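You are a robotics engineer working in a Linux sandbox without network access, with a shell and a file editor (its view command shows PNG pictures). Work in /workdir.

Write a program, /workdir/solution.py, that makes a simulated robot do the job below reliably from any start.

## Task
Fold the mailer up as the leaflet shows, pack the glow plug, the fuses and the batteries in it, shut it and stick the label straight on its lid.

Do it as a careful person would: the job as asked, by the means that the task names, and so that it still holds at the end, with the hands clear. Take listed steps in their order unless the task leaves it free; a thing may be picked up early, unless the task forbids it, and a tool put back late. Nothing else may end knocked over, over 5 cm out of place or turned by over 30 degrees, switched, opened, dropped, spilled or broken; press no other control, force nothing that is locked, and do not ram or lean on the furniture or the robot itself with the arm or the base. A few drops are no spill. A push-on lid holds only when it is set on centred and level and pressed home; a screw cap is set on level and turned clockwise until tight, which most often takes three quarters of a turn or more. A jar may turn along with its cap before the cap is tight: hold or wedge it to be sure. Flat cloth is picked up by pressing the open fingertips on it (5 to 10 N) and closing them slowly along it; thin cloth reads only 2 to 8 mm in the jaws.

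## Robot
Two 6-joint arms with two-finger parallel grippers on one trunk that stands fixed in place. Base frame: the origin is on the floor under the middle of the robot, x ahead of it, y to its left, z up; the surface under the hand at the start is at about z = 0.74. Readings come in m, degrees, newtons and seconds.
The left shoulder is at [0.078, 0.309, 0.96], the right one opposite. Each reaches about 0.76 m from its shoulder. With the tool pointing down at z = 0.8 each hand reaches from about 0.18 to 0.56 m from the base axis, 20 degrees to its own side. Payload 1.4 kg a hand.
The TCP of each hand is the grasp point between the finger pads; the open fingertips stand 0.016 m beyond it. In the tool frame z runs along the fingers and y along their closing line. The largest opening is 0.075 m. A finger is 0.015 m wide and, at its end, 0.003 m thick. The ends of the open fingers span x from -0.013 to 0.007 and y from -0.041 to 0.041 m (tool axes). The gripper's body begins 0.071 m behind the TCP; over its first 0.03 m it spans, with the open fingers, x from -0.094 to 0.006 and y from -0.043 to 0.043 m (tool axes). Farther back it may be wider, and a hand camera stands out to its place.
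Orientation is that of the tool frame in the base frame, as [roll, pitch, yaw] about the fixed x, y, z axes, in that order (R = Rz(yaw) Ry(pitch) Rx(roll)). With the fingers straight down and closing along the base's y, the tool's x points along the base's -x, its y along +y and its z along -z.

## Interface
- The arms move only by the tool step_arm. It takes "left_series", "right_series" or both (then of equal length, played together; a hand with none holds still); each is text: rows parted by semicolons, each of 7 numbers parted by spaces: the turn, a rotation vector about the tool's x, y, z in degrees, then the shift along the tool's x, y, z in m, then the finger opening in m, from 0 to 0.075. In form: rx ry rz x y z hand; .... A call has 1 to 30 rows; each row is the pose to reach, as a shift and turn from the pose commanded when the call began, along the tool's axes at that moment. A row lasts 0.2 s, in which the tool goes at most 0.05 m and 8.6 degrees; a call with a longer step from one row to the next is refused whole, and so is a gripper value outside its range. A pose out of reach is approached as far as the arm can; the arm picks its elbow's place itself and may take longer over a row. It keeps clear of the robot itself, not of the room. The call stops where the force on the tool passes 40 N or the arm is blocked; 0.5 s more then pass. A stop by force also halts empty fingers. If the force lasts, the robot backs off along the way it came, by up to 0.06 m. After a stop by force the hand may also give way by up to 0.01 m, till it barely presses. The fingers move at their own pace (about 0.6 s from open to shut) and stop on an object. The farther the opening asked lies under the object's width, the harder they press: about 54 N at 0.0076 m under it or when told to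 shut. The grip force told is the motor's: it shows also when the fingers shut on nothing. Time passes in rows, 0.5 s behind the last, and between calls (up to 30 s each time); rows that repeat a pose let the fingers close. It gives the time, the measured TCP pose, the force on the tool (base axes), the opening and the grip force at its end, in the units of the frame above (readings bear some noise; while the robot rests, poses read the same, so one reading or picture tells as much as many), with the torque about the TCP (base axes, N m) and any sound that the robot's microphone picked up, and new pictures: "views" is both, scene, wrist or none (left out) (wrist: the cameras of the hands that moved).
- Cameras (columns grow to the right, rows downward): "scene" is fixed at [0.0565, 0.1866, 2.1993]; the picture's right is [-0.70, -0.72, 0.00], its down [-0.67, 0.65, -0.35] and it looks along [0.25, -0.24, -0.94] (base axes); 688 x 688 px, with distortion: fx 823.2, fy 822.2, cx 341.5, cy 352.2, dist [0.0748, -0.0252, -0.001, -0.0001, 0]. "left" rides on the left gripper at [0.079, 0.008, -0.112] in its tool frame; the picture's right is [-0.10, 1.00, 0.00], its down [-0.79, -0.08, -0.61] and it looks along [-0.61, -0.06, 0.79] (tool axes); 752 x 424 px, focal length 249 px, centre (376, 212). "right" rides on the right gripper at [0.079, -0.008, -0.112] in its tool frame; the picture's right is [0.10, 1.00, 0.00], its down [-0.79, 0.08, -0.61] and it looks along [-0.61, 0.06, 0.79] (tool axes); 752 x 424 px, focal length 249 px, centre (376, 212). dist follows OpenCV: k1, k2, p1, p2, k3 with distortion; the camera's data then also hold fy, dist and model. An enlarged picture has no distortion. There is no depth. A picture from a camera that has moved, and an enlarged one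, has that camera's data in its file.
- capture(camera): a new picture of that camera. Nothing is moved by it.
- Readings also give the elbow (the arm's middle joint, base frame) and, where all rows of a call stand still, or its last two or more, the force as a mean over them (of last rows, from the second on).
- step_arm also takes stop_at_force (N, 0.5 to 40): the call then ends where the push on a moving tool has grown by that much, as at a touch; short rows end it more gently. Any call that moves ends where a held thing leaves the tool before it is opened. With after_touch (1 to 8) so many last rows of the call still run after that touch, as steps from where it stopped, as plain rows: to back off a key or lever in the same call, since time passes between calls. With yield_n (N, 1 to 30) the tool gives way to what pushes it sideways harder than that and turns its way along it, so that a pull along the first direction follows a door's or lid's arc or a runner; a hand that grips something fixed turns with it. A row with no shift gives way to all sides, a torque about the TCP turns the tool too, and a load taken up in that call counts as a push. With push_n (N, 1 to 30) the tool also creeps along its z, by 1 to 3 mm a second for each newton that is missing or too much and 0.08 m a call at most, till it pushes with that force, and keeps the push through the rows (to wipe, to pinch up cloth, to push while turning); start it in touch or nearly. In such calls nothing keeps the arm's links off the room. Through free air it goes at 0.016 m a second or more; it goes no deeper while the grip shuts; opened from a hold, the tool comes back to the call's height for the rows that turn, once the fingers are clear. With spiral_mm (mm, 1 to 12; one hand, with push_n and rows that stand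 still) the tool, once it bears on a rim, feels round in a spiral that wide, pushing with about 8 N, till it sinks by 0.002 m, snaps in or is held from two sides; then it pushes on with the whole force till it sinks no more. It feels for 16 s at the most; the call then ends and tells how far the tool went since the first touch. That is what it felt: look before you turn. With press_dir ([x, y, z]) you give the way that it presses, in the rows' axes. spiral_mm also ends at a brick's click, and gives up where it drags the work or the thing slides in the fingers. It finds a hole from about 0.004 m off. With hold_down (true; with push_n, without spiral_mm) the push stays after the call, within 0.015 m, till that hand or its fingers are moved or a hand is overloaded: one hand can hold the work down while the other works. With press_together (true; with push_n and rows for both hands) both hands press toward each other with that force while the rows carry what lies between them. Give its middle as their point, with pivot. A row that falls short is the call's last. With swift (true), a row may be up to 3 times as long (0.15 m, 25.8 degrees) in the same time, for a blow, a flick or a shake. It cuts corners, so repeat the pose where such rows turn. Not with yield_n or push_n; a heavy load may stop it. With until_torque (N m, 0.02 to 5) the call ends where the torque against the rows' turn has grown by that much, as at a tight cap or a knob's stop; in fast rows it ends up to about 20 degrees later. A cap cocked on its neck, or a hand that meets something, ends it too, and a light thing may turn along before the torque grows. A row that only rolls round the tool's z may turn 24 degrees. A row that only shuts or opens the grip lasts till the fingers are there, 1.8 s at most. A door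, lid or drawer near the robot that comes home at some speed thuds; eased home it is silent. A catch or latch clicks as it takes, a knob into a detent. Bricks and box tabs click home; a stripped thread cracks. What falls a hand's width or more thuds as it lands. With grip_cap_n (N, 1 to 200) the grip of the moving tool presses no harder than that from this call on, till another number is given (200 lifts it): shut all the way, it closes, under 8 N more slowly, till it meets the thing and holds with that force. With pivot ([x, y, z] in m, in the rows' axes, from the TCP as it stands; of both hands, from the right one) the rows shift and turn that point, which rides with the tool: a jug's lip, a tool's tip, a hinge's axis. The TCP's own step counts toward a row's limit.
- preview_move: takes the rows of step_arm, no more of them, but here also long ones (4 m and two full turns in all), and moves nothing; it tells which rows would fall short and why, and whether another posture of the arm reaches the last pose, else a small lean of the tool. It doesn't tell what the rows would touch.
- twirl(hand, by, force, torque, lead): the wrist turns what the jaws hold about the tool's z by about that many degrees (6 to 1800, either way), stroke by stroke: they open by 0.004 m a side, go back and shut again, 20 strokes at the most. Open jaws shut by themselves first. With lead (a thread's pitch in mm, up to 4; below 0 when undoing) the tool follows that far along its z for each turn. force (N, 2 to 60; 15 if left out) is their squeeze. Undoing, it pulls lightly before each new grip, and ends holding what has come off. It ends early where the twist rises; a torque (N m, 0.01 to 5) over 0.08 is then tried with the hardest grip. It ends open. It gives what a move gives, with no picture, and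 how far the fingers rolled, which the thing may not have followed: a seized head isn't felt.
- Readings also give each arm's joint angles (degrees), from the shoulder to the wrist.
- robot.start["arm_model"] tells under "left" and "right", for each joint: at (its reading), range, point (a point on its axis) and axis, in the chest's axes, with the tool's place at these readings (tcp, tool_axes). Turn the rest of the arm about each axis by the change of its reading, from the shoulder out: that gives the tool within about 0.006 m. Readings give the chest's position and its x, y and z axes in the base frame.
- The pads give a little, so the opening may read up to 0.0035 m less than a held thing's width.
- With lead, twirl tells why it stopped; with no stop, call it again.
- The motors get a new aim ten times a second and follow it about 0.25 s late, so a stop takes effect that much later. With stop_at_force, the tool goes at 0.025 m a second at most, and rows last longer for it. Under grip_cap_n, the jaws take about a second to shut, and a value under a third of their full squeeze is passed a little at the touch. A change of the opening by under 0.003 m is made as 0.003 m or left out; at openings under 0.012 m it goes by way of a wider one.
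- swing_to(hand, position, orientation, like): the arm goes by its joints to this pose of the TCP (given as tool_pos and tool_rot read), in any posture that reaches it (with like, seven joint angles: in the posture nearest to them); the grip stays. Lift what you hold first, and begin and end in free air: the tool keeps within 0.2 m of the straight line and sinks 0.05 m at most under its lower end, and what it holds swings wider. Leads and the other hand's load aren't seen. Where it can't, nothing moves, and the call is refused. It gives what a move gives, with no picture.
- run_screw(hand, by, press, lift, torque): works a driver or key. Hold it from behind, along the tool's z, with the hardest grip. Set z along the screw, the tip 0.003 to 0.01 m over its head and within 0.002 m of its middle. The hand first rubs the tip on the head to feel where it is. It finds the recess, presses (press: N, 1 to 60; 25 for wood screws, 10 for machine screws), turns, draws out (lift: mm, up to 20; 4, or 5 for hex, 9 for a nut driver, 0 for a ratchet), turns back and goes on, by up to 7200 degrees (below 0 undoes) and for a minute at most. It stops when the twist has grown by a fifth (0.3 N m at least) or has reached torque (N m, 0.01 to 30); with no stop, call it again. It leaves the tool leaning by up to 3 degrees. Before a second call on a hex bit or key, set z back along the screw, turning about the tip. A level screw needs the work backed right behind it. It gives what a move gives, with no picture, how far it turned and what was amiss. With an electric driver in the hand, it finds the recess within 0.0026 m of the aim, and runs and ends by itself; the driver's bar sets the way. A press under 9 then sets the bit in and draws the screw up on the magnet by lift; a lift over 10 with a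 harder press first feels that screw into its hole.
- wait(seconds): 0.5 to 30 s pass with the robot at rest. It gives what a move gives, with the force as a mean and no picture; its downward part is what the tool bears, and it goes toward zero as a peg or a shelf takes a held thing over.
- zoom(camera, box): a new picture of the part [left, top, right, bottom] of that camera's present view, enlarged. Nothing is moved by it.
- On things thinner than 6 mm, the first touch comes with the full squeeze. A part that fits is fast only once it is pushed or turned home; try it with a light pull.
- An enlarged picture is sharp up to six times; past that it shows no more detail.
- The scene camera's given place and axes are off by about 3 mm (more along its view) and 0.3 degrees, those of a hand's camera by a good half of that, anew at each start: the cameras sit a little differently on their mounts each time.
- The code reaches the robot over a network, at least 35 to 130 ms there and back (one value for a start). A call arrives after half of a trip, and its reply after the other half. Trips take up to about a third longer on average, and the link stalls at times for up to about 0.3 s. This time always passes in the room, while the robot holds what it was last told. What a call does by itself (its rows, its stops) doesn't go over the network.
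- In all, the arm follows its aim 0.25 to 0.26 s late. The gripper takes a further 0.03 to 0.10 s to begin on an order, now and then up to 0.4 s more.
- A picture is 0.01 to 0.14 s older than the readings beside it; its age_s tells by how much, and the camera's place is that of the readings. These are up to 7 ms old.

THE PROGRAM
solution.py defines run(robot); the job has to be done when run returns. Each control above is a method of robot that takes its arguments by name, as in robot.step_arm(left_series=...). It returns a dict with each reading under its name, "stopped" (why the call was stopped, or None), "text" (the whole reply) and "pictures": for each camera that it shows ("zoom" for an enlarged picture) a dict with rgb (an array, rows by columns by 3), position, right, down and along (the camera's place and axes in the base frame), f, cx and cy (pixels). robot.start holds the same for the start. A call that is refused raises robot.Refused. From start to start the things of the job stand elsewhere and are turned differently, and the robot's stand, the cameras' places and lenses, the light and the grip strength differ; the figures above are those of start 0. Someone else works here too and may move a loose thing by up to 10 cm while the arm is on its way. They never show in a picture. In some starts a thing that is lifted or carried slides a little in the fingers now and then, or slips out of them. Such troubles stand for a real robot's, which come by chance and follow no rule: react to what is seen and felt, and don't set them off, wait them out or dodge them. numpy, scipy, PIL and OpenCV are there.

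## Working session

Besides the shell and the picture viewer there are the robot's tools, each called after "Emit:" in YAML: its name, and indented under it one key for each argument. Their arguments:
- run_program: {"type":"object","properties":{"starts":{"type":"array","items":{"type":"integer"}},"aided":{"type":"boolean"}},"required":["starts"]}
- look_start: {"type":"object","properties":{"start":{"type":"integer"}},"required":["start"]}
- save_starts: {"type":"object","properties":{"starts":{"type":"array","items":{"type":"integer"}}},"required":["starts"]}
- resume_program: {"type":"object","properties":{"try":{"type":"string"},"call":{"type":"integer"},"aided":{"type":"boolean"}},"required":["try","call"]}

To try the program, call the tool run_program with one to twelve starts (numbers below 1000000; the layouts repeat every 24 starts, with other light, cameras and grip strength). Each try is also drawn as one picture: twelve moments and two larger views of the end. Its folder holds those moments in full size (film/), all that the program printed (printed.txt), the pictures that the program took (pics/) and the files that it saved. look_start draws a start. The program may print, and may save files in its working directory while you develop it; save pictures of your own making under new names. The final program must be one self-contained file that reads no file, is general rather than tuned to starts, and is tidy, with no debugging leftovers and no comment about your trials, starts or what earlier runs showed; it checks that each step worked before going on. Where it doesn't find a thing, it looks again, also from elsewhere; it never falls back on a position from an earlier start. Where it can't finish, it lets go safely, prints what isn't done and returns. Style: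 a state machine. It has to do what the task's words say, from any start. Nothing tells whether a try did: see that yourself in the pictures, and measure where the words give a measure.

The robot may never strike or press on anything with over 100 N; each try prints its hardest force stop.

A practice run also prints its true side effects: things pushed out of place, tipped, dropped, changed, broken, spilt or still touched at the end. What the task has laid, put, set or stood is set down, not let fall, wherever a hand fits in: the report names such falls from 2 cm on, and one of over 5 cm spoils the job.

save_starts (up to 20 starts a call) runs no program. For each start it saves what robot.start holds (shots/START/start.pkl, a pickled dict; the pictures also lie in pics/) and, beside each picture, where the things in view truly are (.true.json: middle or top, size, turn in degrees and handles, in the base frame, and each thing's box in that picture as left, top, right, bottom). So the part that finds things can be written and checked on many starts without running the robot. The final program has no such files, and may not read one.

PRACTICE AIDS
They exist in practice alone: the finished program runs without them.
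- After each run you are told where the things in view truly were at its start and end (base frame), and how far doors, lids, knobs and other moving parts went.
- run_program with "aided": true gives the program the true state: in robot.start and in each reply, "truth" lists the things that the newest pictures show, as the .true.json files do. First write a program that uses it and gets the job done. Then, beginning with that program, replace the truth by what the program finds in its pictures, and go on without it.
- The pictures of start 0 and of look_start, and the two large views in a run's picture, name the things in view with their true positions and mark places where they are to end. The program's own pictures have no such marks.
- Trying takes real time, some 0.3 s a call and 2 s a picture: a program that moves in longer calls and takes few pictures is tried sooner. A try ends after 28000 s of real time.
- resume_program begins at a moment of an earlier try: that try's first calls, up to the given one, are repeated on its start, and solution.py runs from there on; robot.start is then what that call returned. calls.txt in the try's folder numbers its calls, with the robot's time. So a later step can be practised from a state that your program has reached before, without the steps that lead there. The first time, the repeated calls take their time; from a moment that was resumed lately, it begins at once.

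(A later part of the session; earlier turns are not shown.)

```bash
cd /workdir && cat src/50_plan.py src/60_job.py
```

```text
# ---------------------------------------------------------------- room to work in

MIDDLE = pose([0, 40, 0])           # the flat mailer turns in the least room about this point
CLOSING_PLACE = flat_pose(424, -5, -90)
AMPLE, ENOUGH = 24, 11              # the margin that a move is planned with, and that it is still made with


def legs(*stops):
    """Poses, close together, that lead from each stop to the next."""
    poses = [stops[0]]
    for A, B in zip(stops, stops[1:]):
        distance, angle = gap(A, B)
        poses += [blend(A, B, t) for t in np.linspace(0, 1, int(np.ceil(max(distance / 22, angle / 6) - 0.05)) + 1)[1:]]
    return poses


def card_points(angles, poses):
    """Points on the edges of the mailer in each of these poses."""
    X = edge_places(angles, slice(None, None, 4), np.zeros(len(EDGE_PANEL[::4])))[0]
    return np.array([apply(M, X) for M in poses])


class Planner(Packer):
    """Finds the places at which the mailer can be worked on, and the ways to get it there and the cartons out of the way."""

    def __init__(self, robot):
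        super().__init__(robot)
        self.side = 1           # where the lid lies while the front and the back wall are raised
        self.sites = {}         # by the name of a move: the mailer's place for it, and the points that it sweeps
        self.far = 0            # how far from the robot the table is known to be free

    def swept(self, M, keys, angles):
        return np.vstack([self.hand[sign].body(M @ T) for sign, T in keys] + [card_points(angles, [M])[0]])

    def margin(self, M, keys, angles=None):
        """How well hands reach these poses with the mailer at M, and keep off the shelf and the feeder."""
        margins = []
        for sign, T in keys:
            arm = self.hand[sign]
            q = arm.posture(M @ T)
            if q is None:
                return -100
            margins.append(3 * np.minimum(q - arm.low, arm.high - q).min())
        X = self.swept(M, keys, angles or self.angles)
        return min(*margins, shelf_distance(X), self.label.distance(X).min())

    def site(self, moves, places, start):
        """The place at which the most of these moves can be made in a row, and their number."""
        def merit(M):
            margins = []
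            for move in moves:
                margins.append(self.margin(M, move.keys, move.bend.rest))
                if margins[-1] < AMPLE:
                    break
            good = [margin for margin in margins if margin >= AMPLE]
            distance, angle = gap(start, M)
            return len(good), min(good + [45] if good else margins) - distance / 12 - angle

        (count, _), M = max(((merit(M), M) for M in places), key=lambda entry: entry[0])
        return M, max(count, 1)

    def plan(self):
        """Chooses the mailer's places for all moves up to the rolled sides."""
        M = self.mailer.M
        self.far = max(625, card_points(self.angles, [M])[..., 0].max() + 5)
        options = []
        for side in (1, -1):
            moves, angles = rehearse(self.angles, lambda angles: wall_move(angles, side))
            places = [flat_pose(405, y, 90 - 90 * side) for y in range(-80, 161, 20)]
            first, count = self.site(moves, places, M)
            options.append(((count, -gap(M, first)[1]), side, moves, places))
        _, self.side, moves, places = max(options, key=lambda option: option[0])
        stages = [(moves, places), (rehearse(angles, lambda angles: ear_move(angles) or side_move(angles))[0],
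                                    [flat_pose(x, y, -90) for x in (400, 420) for y in range(40, 201, 20)])]
        for moves, places in stages:
            while moves:
                goal, count = self.site(moves, places, M)
                way = card_points(moves[0].bend.rest, self.course(M, goal, moves[0].bend.rest)).reshape(-1, 3)
                for move in moves[:count]:
                    X = np.vstack([way, self.swept(goal, move.keys, move.bend.rest)])
                    self.sites[move.name], way = (goal, X[X[:, 2] < 50]), way[:0]
                LOG('site', goal[:2, 3], bearing(goal[:3, 0]), [move.name for move in moves[:count]])
                M, moves = goal, moves[count:]

    def course(self, M, goal, angles):
        """The mailer's poses on its way to a goal. While it is flat, it turns at a place where there is room for that."""
        if max(angles[name] for name in WALLS) > 30:
            return legs(M, goal)
        start, end = M @ MIDDLE, goal @ MIDDLE
        pivots = [start[:3, 3], end[:3, 3]] + [(x, y, 0) for x in (385, 410, 440, 470) for y in range(-40, 161, 25)]
        options = []
        for pivot in pivots:
            poses = [T @ inv(MIDDLE) for T in legs(start, pose(pivot, start[:3, :3]), pose(pivot, end[:3, :3]), end)]
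            X = card_points(angles, poses)
            lack = (np.maximum(0, 28 - self.label.distance(X).min(1)) + np.maximum(0, X[..., 0].max(1) - self.far)
                    + np.maximum(0, 160 - X[..., 0].min(1)))
            options.append((len(poses) + lack.sum() / 2 + max(0, pivot[0] - 480) / 20, poses))
        return min(options, key=lambda option: option[0])[1]

    def shift_mailer(self, course):
        """Takes the mailer along a course, or the first part of it, by the means that its present shape allows."""
        if max(self.angles[name] for name in WALLS) <= 30:
            turns = np.array([wrap(bearing(M[:3, 0]) - bearing(course[0][:3, 0])) for M in course])
            part = turns[-1] / np.ceil(abs(turns[-1]) / 58 + 1e-6)
            course = course[:np.count_nonzero(abs(turns) <= abs(part) + 1)]
            across = turn(-UP * part / 2) @ course[0][1, :3] * 100
            self.slide(course, [(arm, MIDDLE[:3, 3] + arm.side * across + UP * CARD) for arm in self.hand.values()], (33, 43, 53))
        elif self.angles['front'] > 45 and self.angles['lid'] < 45:
            self.carry(course[-1])
        else:
            course = legs(course[0], pose(course[-1][:3, 3], course[0][:3, :3]))
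            shut = self.angles['lid'] > 45
            arm, other = (self.right, self.left) if shut or self.side > 0 else (self.left, self.right)
            self.rig.play(self.park(other))
            self.slide(course, [(arm, (0, 0, LID) if shut else (0, -25, CARD))], (25, 35, 45))

    def in_the_way(self, X):
        return [carton for carton in self.cartons if not carton.packed and carton.T is not None and carton.distance(X).min() < 24]

    def way_out(self, carton, zone, later):
        """What it costs to drag a carton out of a zone, and better out of a later one too; and the fingers' poses for it."""
        card = card_points(self.angles, [self.mailer.M])[0]
        others = np.vstack([other.rim() for other in self.cartons if other is not carton and other.T is not None] + [UP * 1000])
        least = [min(limit, carton.distance(X).min() - 1) for X, limit in ((card, 6), (others, 12))]
        options = []
        for x in range(int(np.clip(carton.T[0, 3], 310, 365)), 580, 22):
            for y in range(170, 525, 22):
                way = legs(carton.T, pose([x, y, carton.height], carton.T[:3, :3]))
                near = [np.array([carton.distance(X, T).min() for T in way]) for X in (card, others)]
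                if len(way) > 1 and near[0].min() >= max(least[0], 0.5):
                    lacks = [(38 - carton.distance(X, way[-1]).min()) * weight for X, weight in ((zone, 30), (later, 5), (others, 10))]
                    options.append((22 * len(way) + np.maximum(lacks, 0).sum() + 300 * (near[1].min() < least[1]), way))
        for cost, way in sorted(options, key=lambda option: option[0])[:40]:
            if self.carton_grasp(carton, way[-1]) is not None:
                poses = self.pushing(self.left, [T[:3, 3] + UP * carton.height for T in way], (20, 32, 44, 54), carton)
                if poses:
                    return cost, poses
        return np.inf, None

    def label_plan(self):
        """The way of holding the label, and the mailer's place, that leave the most room for peeling and laying it."""
        M, options = self.mailer.M, []
        places = [M] + [pose([425, y, 0], M[:3, :3]) for y in (0, -45, -90, -130)]
        for style in [(camera, lean, tilt) for tilt in (45, 33) for camera in (180, 0) for lean in (0, 20, -20, 40)]:
            poses = [self.label.T @ T for T in peeling(style)]
            postures = [self.right.posture(T) for T in poses]
            if any(q is None for q in postures):
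                continue
            reach = min(3 * np.minimum(postures - self.right.low, self.right.high - postures).min(),
                        shelf_distance(np.vstack([self.right.body(T) for T in poses])))
            keys = [(1, T) for T in laying(style)[::3] + [shifted(laying(style)[0], UP * 45), BESIDE_LABEL]]
            keys += [(-1, T) for T in (on_label(10, 40), on_label(10, -38), shifted(on_label(10, 40), UP * 60))]
            for place in places:
                merit = min(reach, self.margin(place, keys), 30) - gap(M, place)[0] / 25 - abs(style[1]) / 10 - (45 - style[2]) / 3
                options.append((merit, style, place))
        if not options:
            raise Trouble('the label is out of reach')
        LOG('label plan', max(options, key=lambda option: option[0])[:2])
        return max(options, key=lambda option: option[0])[1:]


# ---------------------------------------------------------------- the job

class GiveUp(Exception):
    """A step has failed too often."""


class Job(Planner):
    """The state machine. Each state does one thing and names the next state; take_stock goes by what has been seen."""

    def __init__(self, robot):
        super().__init__(robot)
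        self.attempts = Counter()
        self.wanted = None          # the course on which the mailer is to be moved
        self.blocking = None        # the cartons to be moved, and the zone that they are to leave
        self.tabs = {}              # by a side's sign: how many of its two tabs have clicked home
        self.inspected = False
        self.style = None           # how the label is held
        self.label_state = 'on the feeder'

    def run(self):
        state = 'survey'
        try:
            while state != 'done':
                state = self.step(state)
        except GiveUp as reason:
            print('Stopped:', reason)
            self.leave()
        for _, work in self.undone():
            print('Not done:', work)

    def step(self, state):
        try:
            return getattr(self, state)()
        except (Trouble, self.rig.robot.Refused) as trouble:
            LOG('TROUBLE', state, trouble)
            self.attempt('trouble in ' + state, 8, str(trouble))
            return 'recover'

    def attempt(self, name, limit, reason='it does not succeed'):
        """Counts an attempt at something, and tells how many went before."""
        self.attempts[name] += 1
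        if self.attempts[name] > limit:
            raise GiveUp('%s: %s' % (name, reason))
        return self.attempts[name] - 1

    def undone(self):
        """The states whose work is not done, in their order, each with its work."""
        angles, shut = self.angles, self.angles['lid'] > 84
        steps = [('raise_walls', 'raising the front and the back wall', wall_move(angles, self.side)),
                 ('fold_ears', 'folding the ears in', ear_move(angles)),
                 ('seat_tabs', 'pressing the tabs home', any(count < 2 for count in self.tabs.values())),
                 ('roll_sides', 'rolling the side walls in', side_move(angles)),
                 ('pack', 'packing the goods', not all(carton.packed for carton in self.cartons)),
                 ('fold_wings', 'folding the wings of the lid', not shut and wing_move(angles)),
                 ('fold_flap', 'folding the tuck flap', not shut and angles['flap'] < 42),
                 ('shut_lid', 'shutting the lid', not shut),
                 ('peel_label', 'peeling the label off', self.label_state == 'on the feeder'),
                 ('lay_label', 'laying the label on the lid', self.label_state in ('on the feeder', 'in the hand')),
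                 ('smooth_label', 'sticking the label down straight', self.label_state != 'stuck')]
        return [(state, work) for state, work, pending in steps if pending]

    def take_stock(self):
        return (self.undone() + [('finish', '')])[0][0]

    # -------- getting ready

    def survey(self):
        pictures = {name: Picture(data, name) for name, data in self.rig.robot.start['pictures'].items()}
        self.mailer.place(450, 0, 0)
        self.mailer.place(*self.mailer.search(pictures['scene'], (450, 0, 0), 200, 180), 6, 3)
        self.mailer.observe(pictures['scene'])
        self.mailer.observe(pictures['left'], pictures['right'])
        for thing in self.things:
            self.spot(thing, pictures['scene'])
        for arm in self.hand.values():
            self.rig.swing_to(arm, pose([330, 250 * arm.side, 170], attitude(150 * arm.side)))
        self.look()
        return 'lay_plan'

    def lay_plan(self):
        missing = [thing for thing in self.things if thing.T is None]
        if missing:
            self.find(*missing)
            self.rig.play(*map(self.park, self.hand.values()))
        self.plan()
        return 'take_stock'

    def head_for(self, goal, X=None):
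        """The state that brings the mailer nearer to a goal, or clears the way there and the points X of cartons."""
        self.wanted = self.course(self.mailer.M, goal, self.angles)
        zone = card_points(self.angles, self.wanted).reshape(-1, 3)
        return self.clear(zone if X is None else np.vstack([zone, X])) or 'move_mailer'

    def clear(self, zone):
        """The state that clears a zone of cartons, or None if there are none in it."""
        self.blocking = self.in_the_way(zone), zone
        return 'move_carton' if self.blocking[0] else None

    def move_carton(self):
        self.attempt('moving the cartons', 24)
        cartons, zone = self.blocking
        later = np.vstack([zone] + [X for name, (_, X) in self.sites.items() if name not in self.attempts and not self.inspected])
        ways = [(*self.way_out(carton, zone, later), carton) for carton in cartons]
        _, poses, carton = min(ways, key=lambda way: way[0])
        if poses is None:
            raise Trouble('the %s cannot be moved' % carton.name)
        LOG('drag', carton.name, poses[0][:2, 3], poses[-1][:2, 3], [round(way[0]) for way in ways if way[1]])
        if self.right.true_pose()[1, 3] > -150:
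            self.rig.play(self.park(self.right))
        self.drag(carton, poses)
        return 'take_stock'

    def move_mailer(self):
        self.attempt('moving the mailer', 20)
        LOG('move', self.wanted[0][:2, 3], bearing(self.wanted[0][:3, 0]), '->', self.wanted[-1][:2, 3], bearing(self.wanted[-1][:3, 0]))
        self.shift_mailer(self.wanted)
        return 'take_stock'

    def make_room(self, move):
        """The state that makes room for a move, or None if it can be made where the mailer lies."""
        M, goal = self.mailer.M, self.sites[move.name][0]
        distance, angle = gap(M, goal)
        turnable = self.angles['back'] <= 30 or self.angles['front'] > 45
        if distance < 12 and (angle < 5 or not turnable) or (angle < 13 or not turnable) and self.margin(M, move.keys) > ENOUGH:
            return self.clear(self.swept(M, move.keys, self.angles))
        return self.head_for(goal, self.swept(goal, move.keys, self.angles))

    def make_ready_to_close(self):
        """The state that brings the mailer to where it is packed and shut, or None if it is there."""
        distance, angle = gap(self.mailer.M, CLOSING_PLACE)
        return self.head_for(CLOSING_PLACE) if distance > 20 or angle > 7 else None

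    # -------- folding

    def make(self, move):
        if state := self.make_room(move):
            return state
        self.attempt(move.name, 5)
        clicks = self.rig.clicks
        if not isinstance(move.bend, Roll):
            self.fold(move)
        elif self.roll(move):
            self.tabs[move.sign] = self.rig.clicks - clicks
        return 'take_stock'

    def raise_walls(self):
        return self.make(wall_move(self.angles, self.side))

    def fold_ears(self):
        return self.make(ear_move(self.angles))

    def roll_sides(self):
        return self.make(side_move(self.angles))

    def seat_tabs(self):
        sign = min(self.tabs, key=self.tabs.get)
        before, clicks = self.attempt('the tabs on the ' + SIDES[sign], 8), self.rig.clicks
        self.seat(self.hand[sign], sign, (0, -26, 22)[before % 3])
        self.tabs[sign] += self.rig.clicks - clicks + 2 * (before % 3 == 2)
        return 'take_stock'

    # -------- packing

    def pack(self):
        if self.load:
            return 'set_carton_in'
        if state := self.make_ready_to_close():
            return state
        loose = [carton for carton in self.cartons if not carton.packed]
        if not self.inspected or any(carton.T is None for carton in loose):
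            self.rig.play(self.park(self.left), self.route(self.right, self.at(shifted(on_wall(1), [60, -10, 90]))))
            self.find(*loose)
            self.inspected = True
        next_ones = loose[:1] if loose[0].in_front else loose
        for carton in next_ones:
            G = self.carton_grasp(carton, carton.T)
            if G is not None:
                self.attempt('picking up the ' + carton.name, 8)
                self.pick(carton, G)
                return 'pack'
        self.blocking = next_ones, card_points(self.angles, [self.mailer.M])[0]
        return 'move_carton'

    def set_carton_in(self):
        self.set_in()
        return 'check_packing'

    def check_packing(self):
        T = self.inspect()
        alone = not any(carton.packed for carton in self.cartons[1:])
        if T is not None and self.cartons[0].packed and alone and T[1, 3] > -24 and self.attempt('making room inside', 9) < 3:
            self.nudge(T)
            return 'check_packing'
        for carton in self.cartons:
            carton.T = None if carton.packed else carton.T
        return 'take_stock'

    # -------- shutting and labelling

    def fold_wings(self):
        if state := self.make_ready_to_close():
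            return state
        move = wing_move(self.angles)
        self.attempt(move.name, 4)
        self.fold(move)
        return 'take_stock'

    def fold_flap(self):
        if state := self.make_ready_to_close():
            return state
        self.attempt('folding the flap', 4)
        self.crease_flap(self.right, self.left, 1)
        return 'take_stock'

    def shut_lid(self):
        self.attempt('shutting the lid', 4)
        self.tuck(self.right, 1)
        return 'take_stock'

    def peel_label(self):
        self.style, place = self.label_plan()
        if gap(self.mailer.M, place)[0] > 20:
            return self.head_for(place)
        self.attempt('peeling the label', 6)
        self.rig.play(self.park(self.left))
        if self.peel(self.style):
            self.label_state = 'in the hand'
        return 'take_stock'

    def lay_label(self):
        self.attempt('laying the label', 3)
        self.lay(self.style)
        self.label_state = 'on the lid'
        return 'take_stock'

    def smooth_label(self):
        self.attempt('smoothing the label', 2, 'it is not seen to lie straight on the lid')
        self.smooth()
        T = self.label_on_lid()
        if T is not None and abs(wrap(bearing(T[:3, 0]), 180)) < 10:
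            self.label_state = 'stuck'
        return 'take_stock'

    def finish(self):
        self.rig.play(*map(self.park, self.hand.values()))
        self.look()
        return 'take_stock' if self.undone() else 'done'

    # -------- when something has gone wrong

    def let_go(self, arm):
        """A hand that carries nothing eases off, opens if it grips the card, and backs away."""
        path = Path(arm).to(arm.true_pose(), rows=2)
        if arm.width > 1:
            path.grip(min(75, max(arm.opening, arm.width + 14))).dwell(3)
        self.rig.play(path.by(UP * 25 - path.pose[:3, 2] * 35 if path.pose[2, 3] < 150 else -path.pose[:3, 2] * 35))
        self.rig.play(self.up(arm, 110))

    def recover(self):
        """Gets the hands clear and looks at everything afresh."""
        if self.load and self.left.width < 5:
            self.load, self.left.shape = None, HAND_POINTS
        busy = [self.left] * bool(self.load) + [self.right] * (self.label_state == 'in the hand')
        for arm in self.hand.values():
            if arm not in busy:
                self.let_go(arm)
        self.rig.play(*map(self.park, self.hand.values()))
        self.mailer.expect({name: self.angles[name] for name in WALLS + ('lid', 'flap')}, UNSURE)
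        self.mailer.disturb(10, 4)
        self.look()
        if not self.sites:
            return 'lay_plan'
        if self.load:
            return 'take_stock'
        if self.inspected and not all(carton.packed for carton in self.cartons):
            self.inspected = False
            return 'check_packing'
        self.find(*[carton for carton in self.cartons if not carton.packed])
        return 'take_stock'

    def leave(self):
        """Sets down what is held, and takes the hands away."""
        try:
            if self.load:
                self.rig.play(self.route(self.left, shifted(self.load[1], UP * 30)))
                self.unload(self.load[1])
            for arm in self.hand.values():
                self.let_go(arm)
            self.rig.play(*map(self.park, self.hand.values()))
        except (Trouble, self.rig.robot.Refused) as trouble:
            print('The hands are not clear:', trouble)


def run(robot):
    Job(robot).run()
```

```bash
cd /workdir && cat src/35_things.py src/45_goods.py
```

```text
# ---------------------------------------------------------------- the cartons and the label

class Thing:
    """A block of known size and colour that lies level. T is the pose of its middle, or None while it is not found."""

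    def __init__(self, name, size, height, tint=None):
        self.name, self.size, self.height, self.tint = name, np.array(size, float), height, tint
        self.corners = np.array([(x, y, z) for x in (-1, 1) for y in (-1, 1) for z in (-1, 1)]) * self.size / 2
        self.T = None

    def mask(self, picture):
        """The pixels that have its colour, and the white print among them."""
        table = (picture.light > 4.2) & (picture.warmth < picture.card_warmth)
        tint = picture.log[..., ::2] - picture.log[..., 1:2]
        tint = tint - np.median(tint[table], 0)
        share = tint @ unit(self.tint)
        share = share * (share > 0.9 * np.linalg.norm(tint, axis=2)) / np.linalg.norm(self.tint)
        core = cv2.morphologyEx((share > 0.45).astype(np.uint8), cv2.MORPH_OPEN, np.ones((2, 2), np.uint8))
        near = cv2.dilate(core, cv2.getStructuringElement(cv2.MORPH_ELLIPSE, (23, 23))) > 0
        bright = picture.light > np.median(picture.light[table]) + 0.28
        return (core > 0) | near & (bright | (share > 0.3) & (picture.light > np.median(picture.light[table]) - 0.1))

    def plausible(self, picture, C, T):
        return True

    def distance(self, X, T=None):
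        """How far points lie from it, or would if it had this pose."""
        return np.linalg.norm(np.maximum(abs(apply(inv(self.T if T is None else T), X)) - self.size / 2, 0), axis=-1)

    def outline(self, picture, C, T):
        U = picture.pixels(apply(T, self.corners), C)
        return U[cv2.convexHull(U.astype(np.float32), returnPoints=False).ravel()]

    def blobs(self, picture, C):
        """For each patch of about the right size: its place, its rim and the pixels to a millimetre there."""
        mask = cv2.morphologyEx(self.mask(picture).astype(np.uint8), cv2.MORPH_CLOSE, np.ones((7, 7), np.uint8))
        for rim in cv2.findContours(mask, cv2.RETR_EXTERNAL, cv2.CHAIN_APPROX_NONE)[0]:
            ray = C[:3, :3] @ np.r_[(rim[:, 0].mean(0) - picture.centre) / picture.focal, 1]
            depth = (self.height - C[2, 3]) / min(ray[2], -1e-3)
            if len(rim) > 20 and 0 < depth < 2500:
                T = pose(C[:3, 3] + depth * ray)
                if 0.3 < cv2.contourArea(rim) / cv2.contourArea(self.outline(picture, C, T).astype(np.float32)) < 2.5:
                    yield T[:3, 3], rim[:, 0].astype(float), picture.focal[0] / depth

    def sight(self, picture, C):
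        """Its pose in a picture taken from the camera pose C, or None."""
        found = []
        for place, rim, scale in self.blobs(picture, C):
            tolerance = 1 + scale

            def placed(x):
                return pose(place + x[:3], turn(UP * x[3]))

            def misses(x):
                return (outside(self.outline(picture, C, placed(x)), rim) + 0.5) / tolerance

            for yaw in range(0, 360, 60):
                x = np.array([0, 0, 0, yaw], float)
                for width in (8, 8, 4, 4, 2, 2, 1, 1, 1):
                    J, r = slope(misses, x), misses(x)
                    weighted = J.T / (1 + (r / width) ** 2) ** 2
                    x -= np.linalg.solve(weighted @ J + np.diag([0.01, 0.01, 0.3, 0.01]), weighted @ r + [0, 0, 0.3 * x[2], 0])
                T = placed(x)
                outline = self.outline(picture, C, T)
                marks = np.vstack([np.linspace(a, b, 2 + int(np.linalg.norm(b - a)))
                                   for a, b in zip(outline, np.roll(outline, -1, 0))])
                share = (cKDTree(rim).query(marks)[0] < tolerance + 0.5).mean()
                if share > 0.7 and abs(x[2]) < 0.06 * abs(C[2, 3] - self.height) + 5 and self.plausible(picture, C, T):
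                    found.append((share, T))
        self.share = max([f[0] for f in found], default=0)
        return max(found, key=lambda entry: entry[0])[1] if found else None


class Label(Thing):
    """The label. On its feeder, its y points from its free end into the feeder."""

    def __init__(self, height=75, on_feeder=True):
        super().__init__('label', (62, 84, 0.2), height)
        self.on_feeder = on_feeder

    def distance(self, X, T=None):
        """How far points lie from the feeder, with the label on it."""
        return np.linalg.norm(np.maximum(abs(apply(inv(self.T), X) - [0, 30, -37]) - [61, 72, 38], 0), axis=-1)

    def mask(self, picture):
        return picture.light > np.percentile(picture.light, 99.8) - 0.3

    def plausible(self, picture, C, T):
        """The dark feeder lies round its far end, and the lighter table beyond its free end."""
        if not self.on_feeder:
            return True
        spots = np.array([(x, y, 0) for x in (-42, -20, 0, 20, 42) for y in (10, 30, 55, 80) if y > 50 or abs(x) > 40])
        far, near = (picture.sample(picture.light, picture.pixels(apply(T, spots * way), C)) for way in (1, -1))
        dark, warmth = np.percentile(far, 75), picture.sample(picture.warmth, picture.pixels(apply(T, spots), C))
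        return np.median(warmth) < picture.card_warmth and dark < np.percentile(picture.light, 99.8) - 0.9 and dark < np.percentile(near, 75) - 0.2


class Carton(Thing):
    """One of the goods. It is set down at x in the mailer: along the front wall, or behind that and across."""

    def __init__(self, name, size, tint, x, in_front):
        super().__init__(name, size, size[2] / 2, tint)
        self.x, self.in_front, self.packed = x, in_front, False
        self.leans = (12, 25, 0) if in_front else (40, 30, 22)

    def rim(self):
        """Points round it, where it lies."""
        corners = apply(self.T, self.corners[[0, 2, 6, 4, 0]] * [1, 1, 0])
        return np.vstack([np.linspace(a, b, 8) for a, b in zip(corners, corners[1:])])

    def shows_inside(self, picture, C):
        """Tells whether a camera above the mailer, with this pose in the mailer's frame, sees it between the walls."""
        solid = cv2.morphologyEx(self.mask(picture).astype(np.uint8), cv2.MORPH_OPEN, np.ones((7, 7), np.uint8))
        rays = np.c_[(np.argwhere(solid)[:, ::-1] - picture.centre) / picture.focal, np.ones(solid.sum())] @ C[:3, :3].T
        depth = (2 * self.height - C[2, 3]) / np.minimum(rays[:, 2], -1e-3)
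        inside = outside(OUTLINE['base'], C[:3, 3] + depth[:, None] * rays) < -4
        return ((depth[inside] / picture.focal[0]) ** 2).sum() > 0.2 * self.size[0] * self.size[1]

    def berths(self):
        """The hand's poses in which it can be set down, leaning away from the lid."""
        if self.in_front:
            return [pose([self.x, y, 0], attitude(180, (180, 12), (-90, roll))) for y, roll in ((-5, 13), (1, 18), (7, 23))]
        return [pose([self.x, y, 0], attitude(-90, (-90, lean))) for y, lean in ((16, 41), (12, 40), (8, 38))]


def goods():
    return [Carton('glow plug', (100, 22, 19), (-0.72, -0.47), 0, True),
            Carton('fuses', (60, 40, 16), (1.08, -0.04), -28, False),
            Carton('batteries', (50, 36, 16), (-0.5, 0.58), 29, False)]


# ---------------------------------------------------------------- handling the cartons and the label

LID = 60.5      # the height of the shut lid
GENTLE = 12     # the grip on a carton
OVERVIEW = pose([0, -25, 95], attitude(180, (180, 12), (-90, 16)))
VIEWPOINTS = [(330, 330, 180), (450, 220, 170), (430, 430, 200), (330, 120, 160), (300, 440, 130)]


def peeling(style):
    """The poses, in the label's frame, from which a hand looks at it twice, in which it takes it, and that peel it off."""
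    camera, lean, tilt = style
    G = pose([0, -29, 0], attitude(camera, (0, lean), (-90, tilt)))
    looks = [shifted(G, UP * up - G[:3, 2] * back) for back, up in ((60, 25), (35, 5))]
    return looks + [shifted(G, v) for v in ([0, 0, 0], [0, 0, 15], [0, -8, 35], [0, -33, 60], [0, -53, 90])]


def laying(style):
    """The poses that lay the label on the lid, far end first."""
    return [pose([10, 44 - 71 * cos(slope), LID + 1 + 71 * sin(slope)], attitude(style[0], (0, style[1]), (-90, tilt)))
            for slope, tilt in ((49, 45), (35, 48), (20, 50), (4, 52))]


def on_label(x, y):
    return standing(attitude(180, (180, 42)), x, y, LID)


BESIDE_LABEL = standing(leaning(25, 30, 1), 70, 0, LID)


class Packer(Worker):
    """Handles the cartons, with the left hand, and the label, with the right one. Their poses are in the base frame."""

    def __init__(self, robot):
        super().__init__(robot)
        self.load = None        # the carton in the left hand, and the pose in which it was taken

    def spot(self, thing, picture):
        """Notes where a picture just taken shows a thing, and tells whether it does."""
        C = self.mailer.camera(picture)
        T = thing.sight(picture, C)
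        LOG('  spot', thing.name, picture.camera, None if T is None else (T[:3, 3], round(bearing(T[:3, 0]))))
        if T is None or not (180 < T[0, 3] < 850 and abs(T[1, 3]) < 680) or picture.camera != 'scene' and gap(C, T)[0] > 600:
            return False
        thing.T = T @ flat_pose(0, 0, 180) if thing is not self.label and thing.T is not None and T[:3, 0] @ thing.T[:3, 0] < 0 else T
        return True

    def find(self, *things):
        """Seeks things from one viewpoint after another."""
        missing = list(things)
        for viewpoint in [None] + VIEWPOINTS:
            arms = [arm for arm in self.hand.values() if any((thing is self.label) == (arm is self.right) for thing in missing)]
            for arm in arms if viewpoint else []:
                x, y, camera = viewpoint
                self.rig.play(self.route(arm, pose([x, y * arm.side, 230], attitude(camera * arm.side, (180, 30))), 120))
            for camera in ['scene'] + [arm.name for arm in arms]:
                picture = self.rig.picture(camera)
                missing = [thing for thing in missing if not self.spot(thing, picture)]
                if not missing:
                    return
        raise Trouble('the %s cannot be found' % missing[0].name)

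    def close_in(self, arm, thing, T, opening, height=100):
        """Takes a hand to a pose near a thing and looks at it from there. Tells whether it lies where it was thought to."""
        before = thing.T
        self.rig.play(self.route(arm, T, height).grip(opening).dwell(3))
        if not self.spot(thing, self.rig.picture(arm.name)):
            self.rig.play(self.up(arm, height))
            self.find(thing)
            return False
        return gap(before, thing.T)[0] < 35 and gap(before, thing.T)[1] < 15

    def drag(self, carton, poses):
        """Slides a carton over the table with a fingertip that passes these poses."""
        arm, before = self.left, carton.T
        if not self.close_in(arm, carton, raised(poses[0], 75), 0):
            return
        error = np.r_[carton.T[:2, 3] - before[:2, 3], 0]
        self.press_along([(arm, [shifted(T, error) for T in poses])], 5)
        carton.T = shifted(carton.T, poses[-1][:3, 3] - poses[0][:3, 3])
        self.rig.play(self.up(arm, 80))
        picture = self.rig.picture(arm.name)
        if not self.spot(carton, picture):
            self.find(carton)

    def carton_grasp(self, carton, T):
        """The best grasp, in its own frame, on a carton that has this pose; or None if there is none."""
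        arm, found = self.left, []
        fingers = np.vstack([finger_points(carton.size[1] + 22)[::3], HAND_POINTS])
        for lean in carton.leans:
            for camera in (0, 180):
                G = standing(attitude(camera, (camera, lean)), 0, 0, 4 - carton.height)
                poses = [shifted(T @ G, UP * z) for z in (0, 40, 90)]
                if all(arm.posture(step) is not None for step in poses):
                    found.append((min(self.clearance(arm, poses, fingers, carton), 14), -len(found), G))
        return max(found)[2] if found and max(found)[0] > 6 else None

    def pick(self, carton, G):
        arm, width = self.left, carton.size[1]
        if not self.close_in(arm, carton, shifted(carton.T @ G, UP * 70), width + 24):
            return
        T = carton.T @ G
        for z in (22, 0):
            self.rig.play(Path(arm).to(shifted(T, UP * z), rows=3))
            self.rig.settle(arm, shifted(T, UP * z), 2)
        self.rig.play(Path(arm).grip(0).dwell(6), grip_cap_n=GENTLE)
        LOG('gripped', carton.name, arm.width, apply(inv(carton.T), arm.true_pose()[:3, 3]))
        if abs(arm.width - width + 1) > 5:
            raise Trouble('the %s was missed' % carton.name)
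        arm.shape = np.vstack([HAND_POINTS, apply(inv(G), carton.corners)])
        self.load, carton.T = (carton, T), None

    def unload(self, T):
        """Lowers the carton in the hand the last of the way to a pose, and opens the fingers."""
        arm, (carton, _) = self.left, self.load
        self.rig.play(Path(arm).to(T, step=8).by(NO_FORCE, force=-UP * 1.5).dwell(), loaded=True)
        REP('set', arm)
        self.rig.play(Path(arm).to(arm.true_pose()).grip(carton.size[1] + 7).dwell(2))
        self.load, arm.shape = None, HAND_POINTS

    def set_in(self):
        """Sets the carton in the hand down at its place in the mailer."""
        arm, (carton, _) = self.left, self.load
        upper = np.vstack([finger_points(carton.size[1] + 6)[400:], UPPER_POINTS])

        def over(T, z):
            return shifted(T, [0, -max(0, z - 26) / 3, z])

        berths = [shifted(T, UP * (CARD + 1 - (arm.shape @ T[2, :3]).min())) for T in carton.berths()]
        T = max(berths, key=lambda T: min(7, self.clearance(arm, [self.at(over(T, z)) for z in range(0, 81, 10)], upper)))
        self.approach(90, (arm, over(T, 80)), loaded=True)
        for z in (62, 26):
            self.rig.play(Path(arm).to(self.at(over(T, z)), step=12), loaded=True)
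            self.rig.settle(arm, self.at(over(T, z)), 2.5, 2)
        self.unload(self.at(T))
        self.rig.play(Path(arm).to(self.at(over(T, 26)), step=13).to(self.at(over(T, 85))))

    def inspect(self):
        """Looks into the mailer, notes which cartons are in it, and tells the pose of the front one if it shows well."""
        self.approach(0, (self.left, OVERVIEW))
        picture = self.rig.picture('left')
        C = inv(self.mailer.M) @ self.mailer.camera(picture)
        for carton in self.cartons:
            carton.packed = carton.shows_inside(picture, C)
        T = self.cartons[0].sight(picture, pose(-UP * CARD) @ C)
        LOG('inside', [carton.packed for carton in self.cartons], None if T is None else (T[:3, 3], bearing(T[:3, 0])))
        return T

    def nudge(self, T):
        """Pushes the carton that has this pose in the mailer towards the front wall."""
        arm, x, y = self.left, np.clip(T[0, 3], -15, 15), min(T[1, 3] + 21, 22)
        behind = standing(attitude(180, (180, 12), (-90, np.interp(y, [0, 18], [20, 28]))), x, y, CARD + 4)
        pushed = standing(attitude(180, (180, 12), (-90, 13)), x, -15, CARD + 4)
        self.rig.play(Path(arm).to(self.at(shifted(behind, [0, -14, 70]))).to(self.at(shifted(behind, UP * 28)), step=14))
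        self.rig.settle(arm, self.at(shifted(behind, UP * 28)), 2)
        self.rig.play(Path(arm).to(self.at(behind), step=8).dwell().to(self.at(pushed), step=6))
        self.rig.settle(arm, self.at(pushed), 3, 2)
        REP('pushed', arm)
        self.rig.play(Path(arm).by(self.way([0, 7, 0])).by(UP * 25).to(self.at(OVERVIEW)))

    def peel(self, style):
        """Takes the label by its free end and peels it off the feeder. Tells whether it is in the fingers."""
        arm, label, poses = self.right, self.label, peeling(style)
        if not self.close_in(arm, label, label.T @ poses[0], 44, 150):
            return False
        self.rig.play(Path(arm).to(label.T @ poses[1], rows=3))
        self.spot(label, self.rig.picture(arm.name))
        G = label.T @ poses[2]
        astride = shifted(G, -5 * G[:3, 1] * np.sign(G[2, 1]))
        self.rig.play(Path(arm).to(astride, step=12))
        self.rig.settle(arm, astride, 2)
        self.rig.play(Path(arm).to(G).grip(0).dwell(3), grip_cap_n=200)
        path = Path(arm)
        for T in poses[3:]:
            path.to(label.T @ T, step=8)
        self.rig.play(path)
        LOG('peeled', arm.width)
        picture = self.rig.picture(arm.name)
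        return label.sight(picture, self.mailer.camera(picture)) is None

    def lay(self, style):
        """Lays the label in the fingers on the lid, and lets it go while the other hand holds it down."""
        arm, holder, poses = self.right, self.left, laying(style)
        self.rig.play(self.up(arm, 160))
        self.approach(0, (arm, shifted(poses[0], UP * 45)), (holder, shifted(on_label(-70, 35), UP * 60)))
        self.rig.play(Path(arm).to(self.at(shifted(poses[0], UP * 8)), rows=3))
        self.rig.settle(arm, self.at(shifted(poses[0], UP * 8)))
        for T in poses:
            self.rig.play(Path(arm).to(self.at(T), step=6))
        REP('laid', arm)
        self.rig.play(Path(holder).to(self.at(shifted(on_label(10, 33), UP * 25))))
        self.hold(holder, on_label(10, 33), 8)
        across = arm.true_pose()[:3, 1]
        path = Path(arm).grip(16).by(8 * across * np.sign(across[2]), rows=2).dwell(2)
        self.rig.play(path.by(self.way([0, -30, 0]), step=6).by(self.way([30, -20, 40])))

    def smooth(self):
        """Strokes the label down from end to end, while the other hand holds the mailer."""
        arm, holder = self.left, self.right
        self.rig.play(self.up(arm, 85))
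        self.approach(85, (arm, on_label(10, 38)), (holder, BESIDE_LABEL))
        self.hold(holder, BESIDE_LABEL, 16)
        self.hold(arm, on_label(10, 40), 7)
        self.rig.play(Path(arm).to(self.at(on_label(10, -38)), self.way([0, -6, -6]), step=10))
        REP('wiped', arm)
        self.withdraw(120, arm, holder)

    def label_on_lid(self):
        """The label's pose in the mailer's frame as the cameras show it on the lid, or None."""
        for camera in HANDS + ('scene',):
            picture = self.rig.picture(camera)
            T = Label(LID, on_feeder=False).sight(picture, inv(self.mailer.M) @ self.mailer.camera(picture))
            LOG('  on lid', camera, None if T is None else (T[:3, 3], bearing(T[:3, 0])))
            if T is not None and np.linalg.norm(T[:2, 3]) < 90:
                return T
        return None
```

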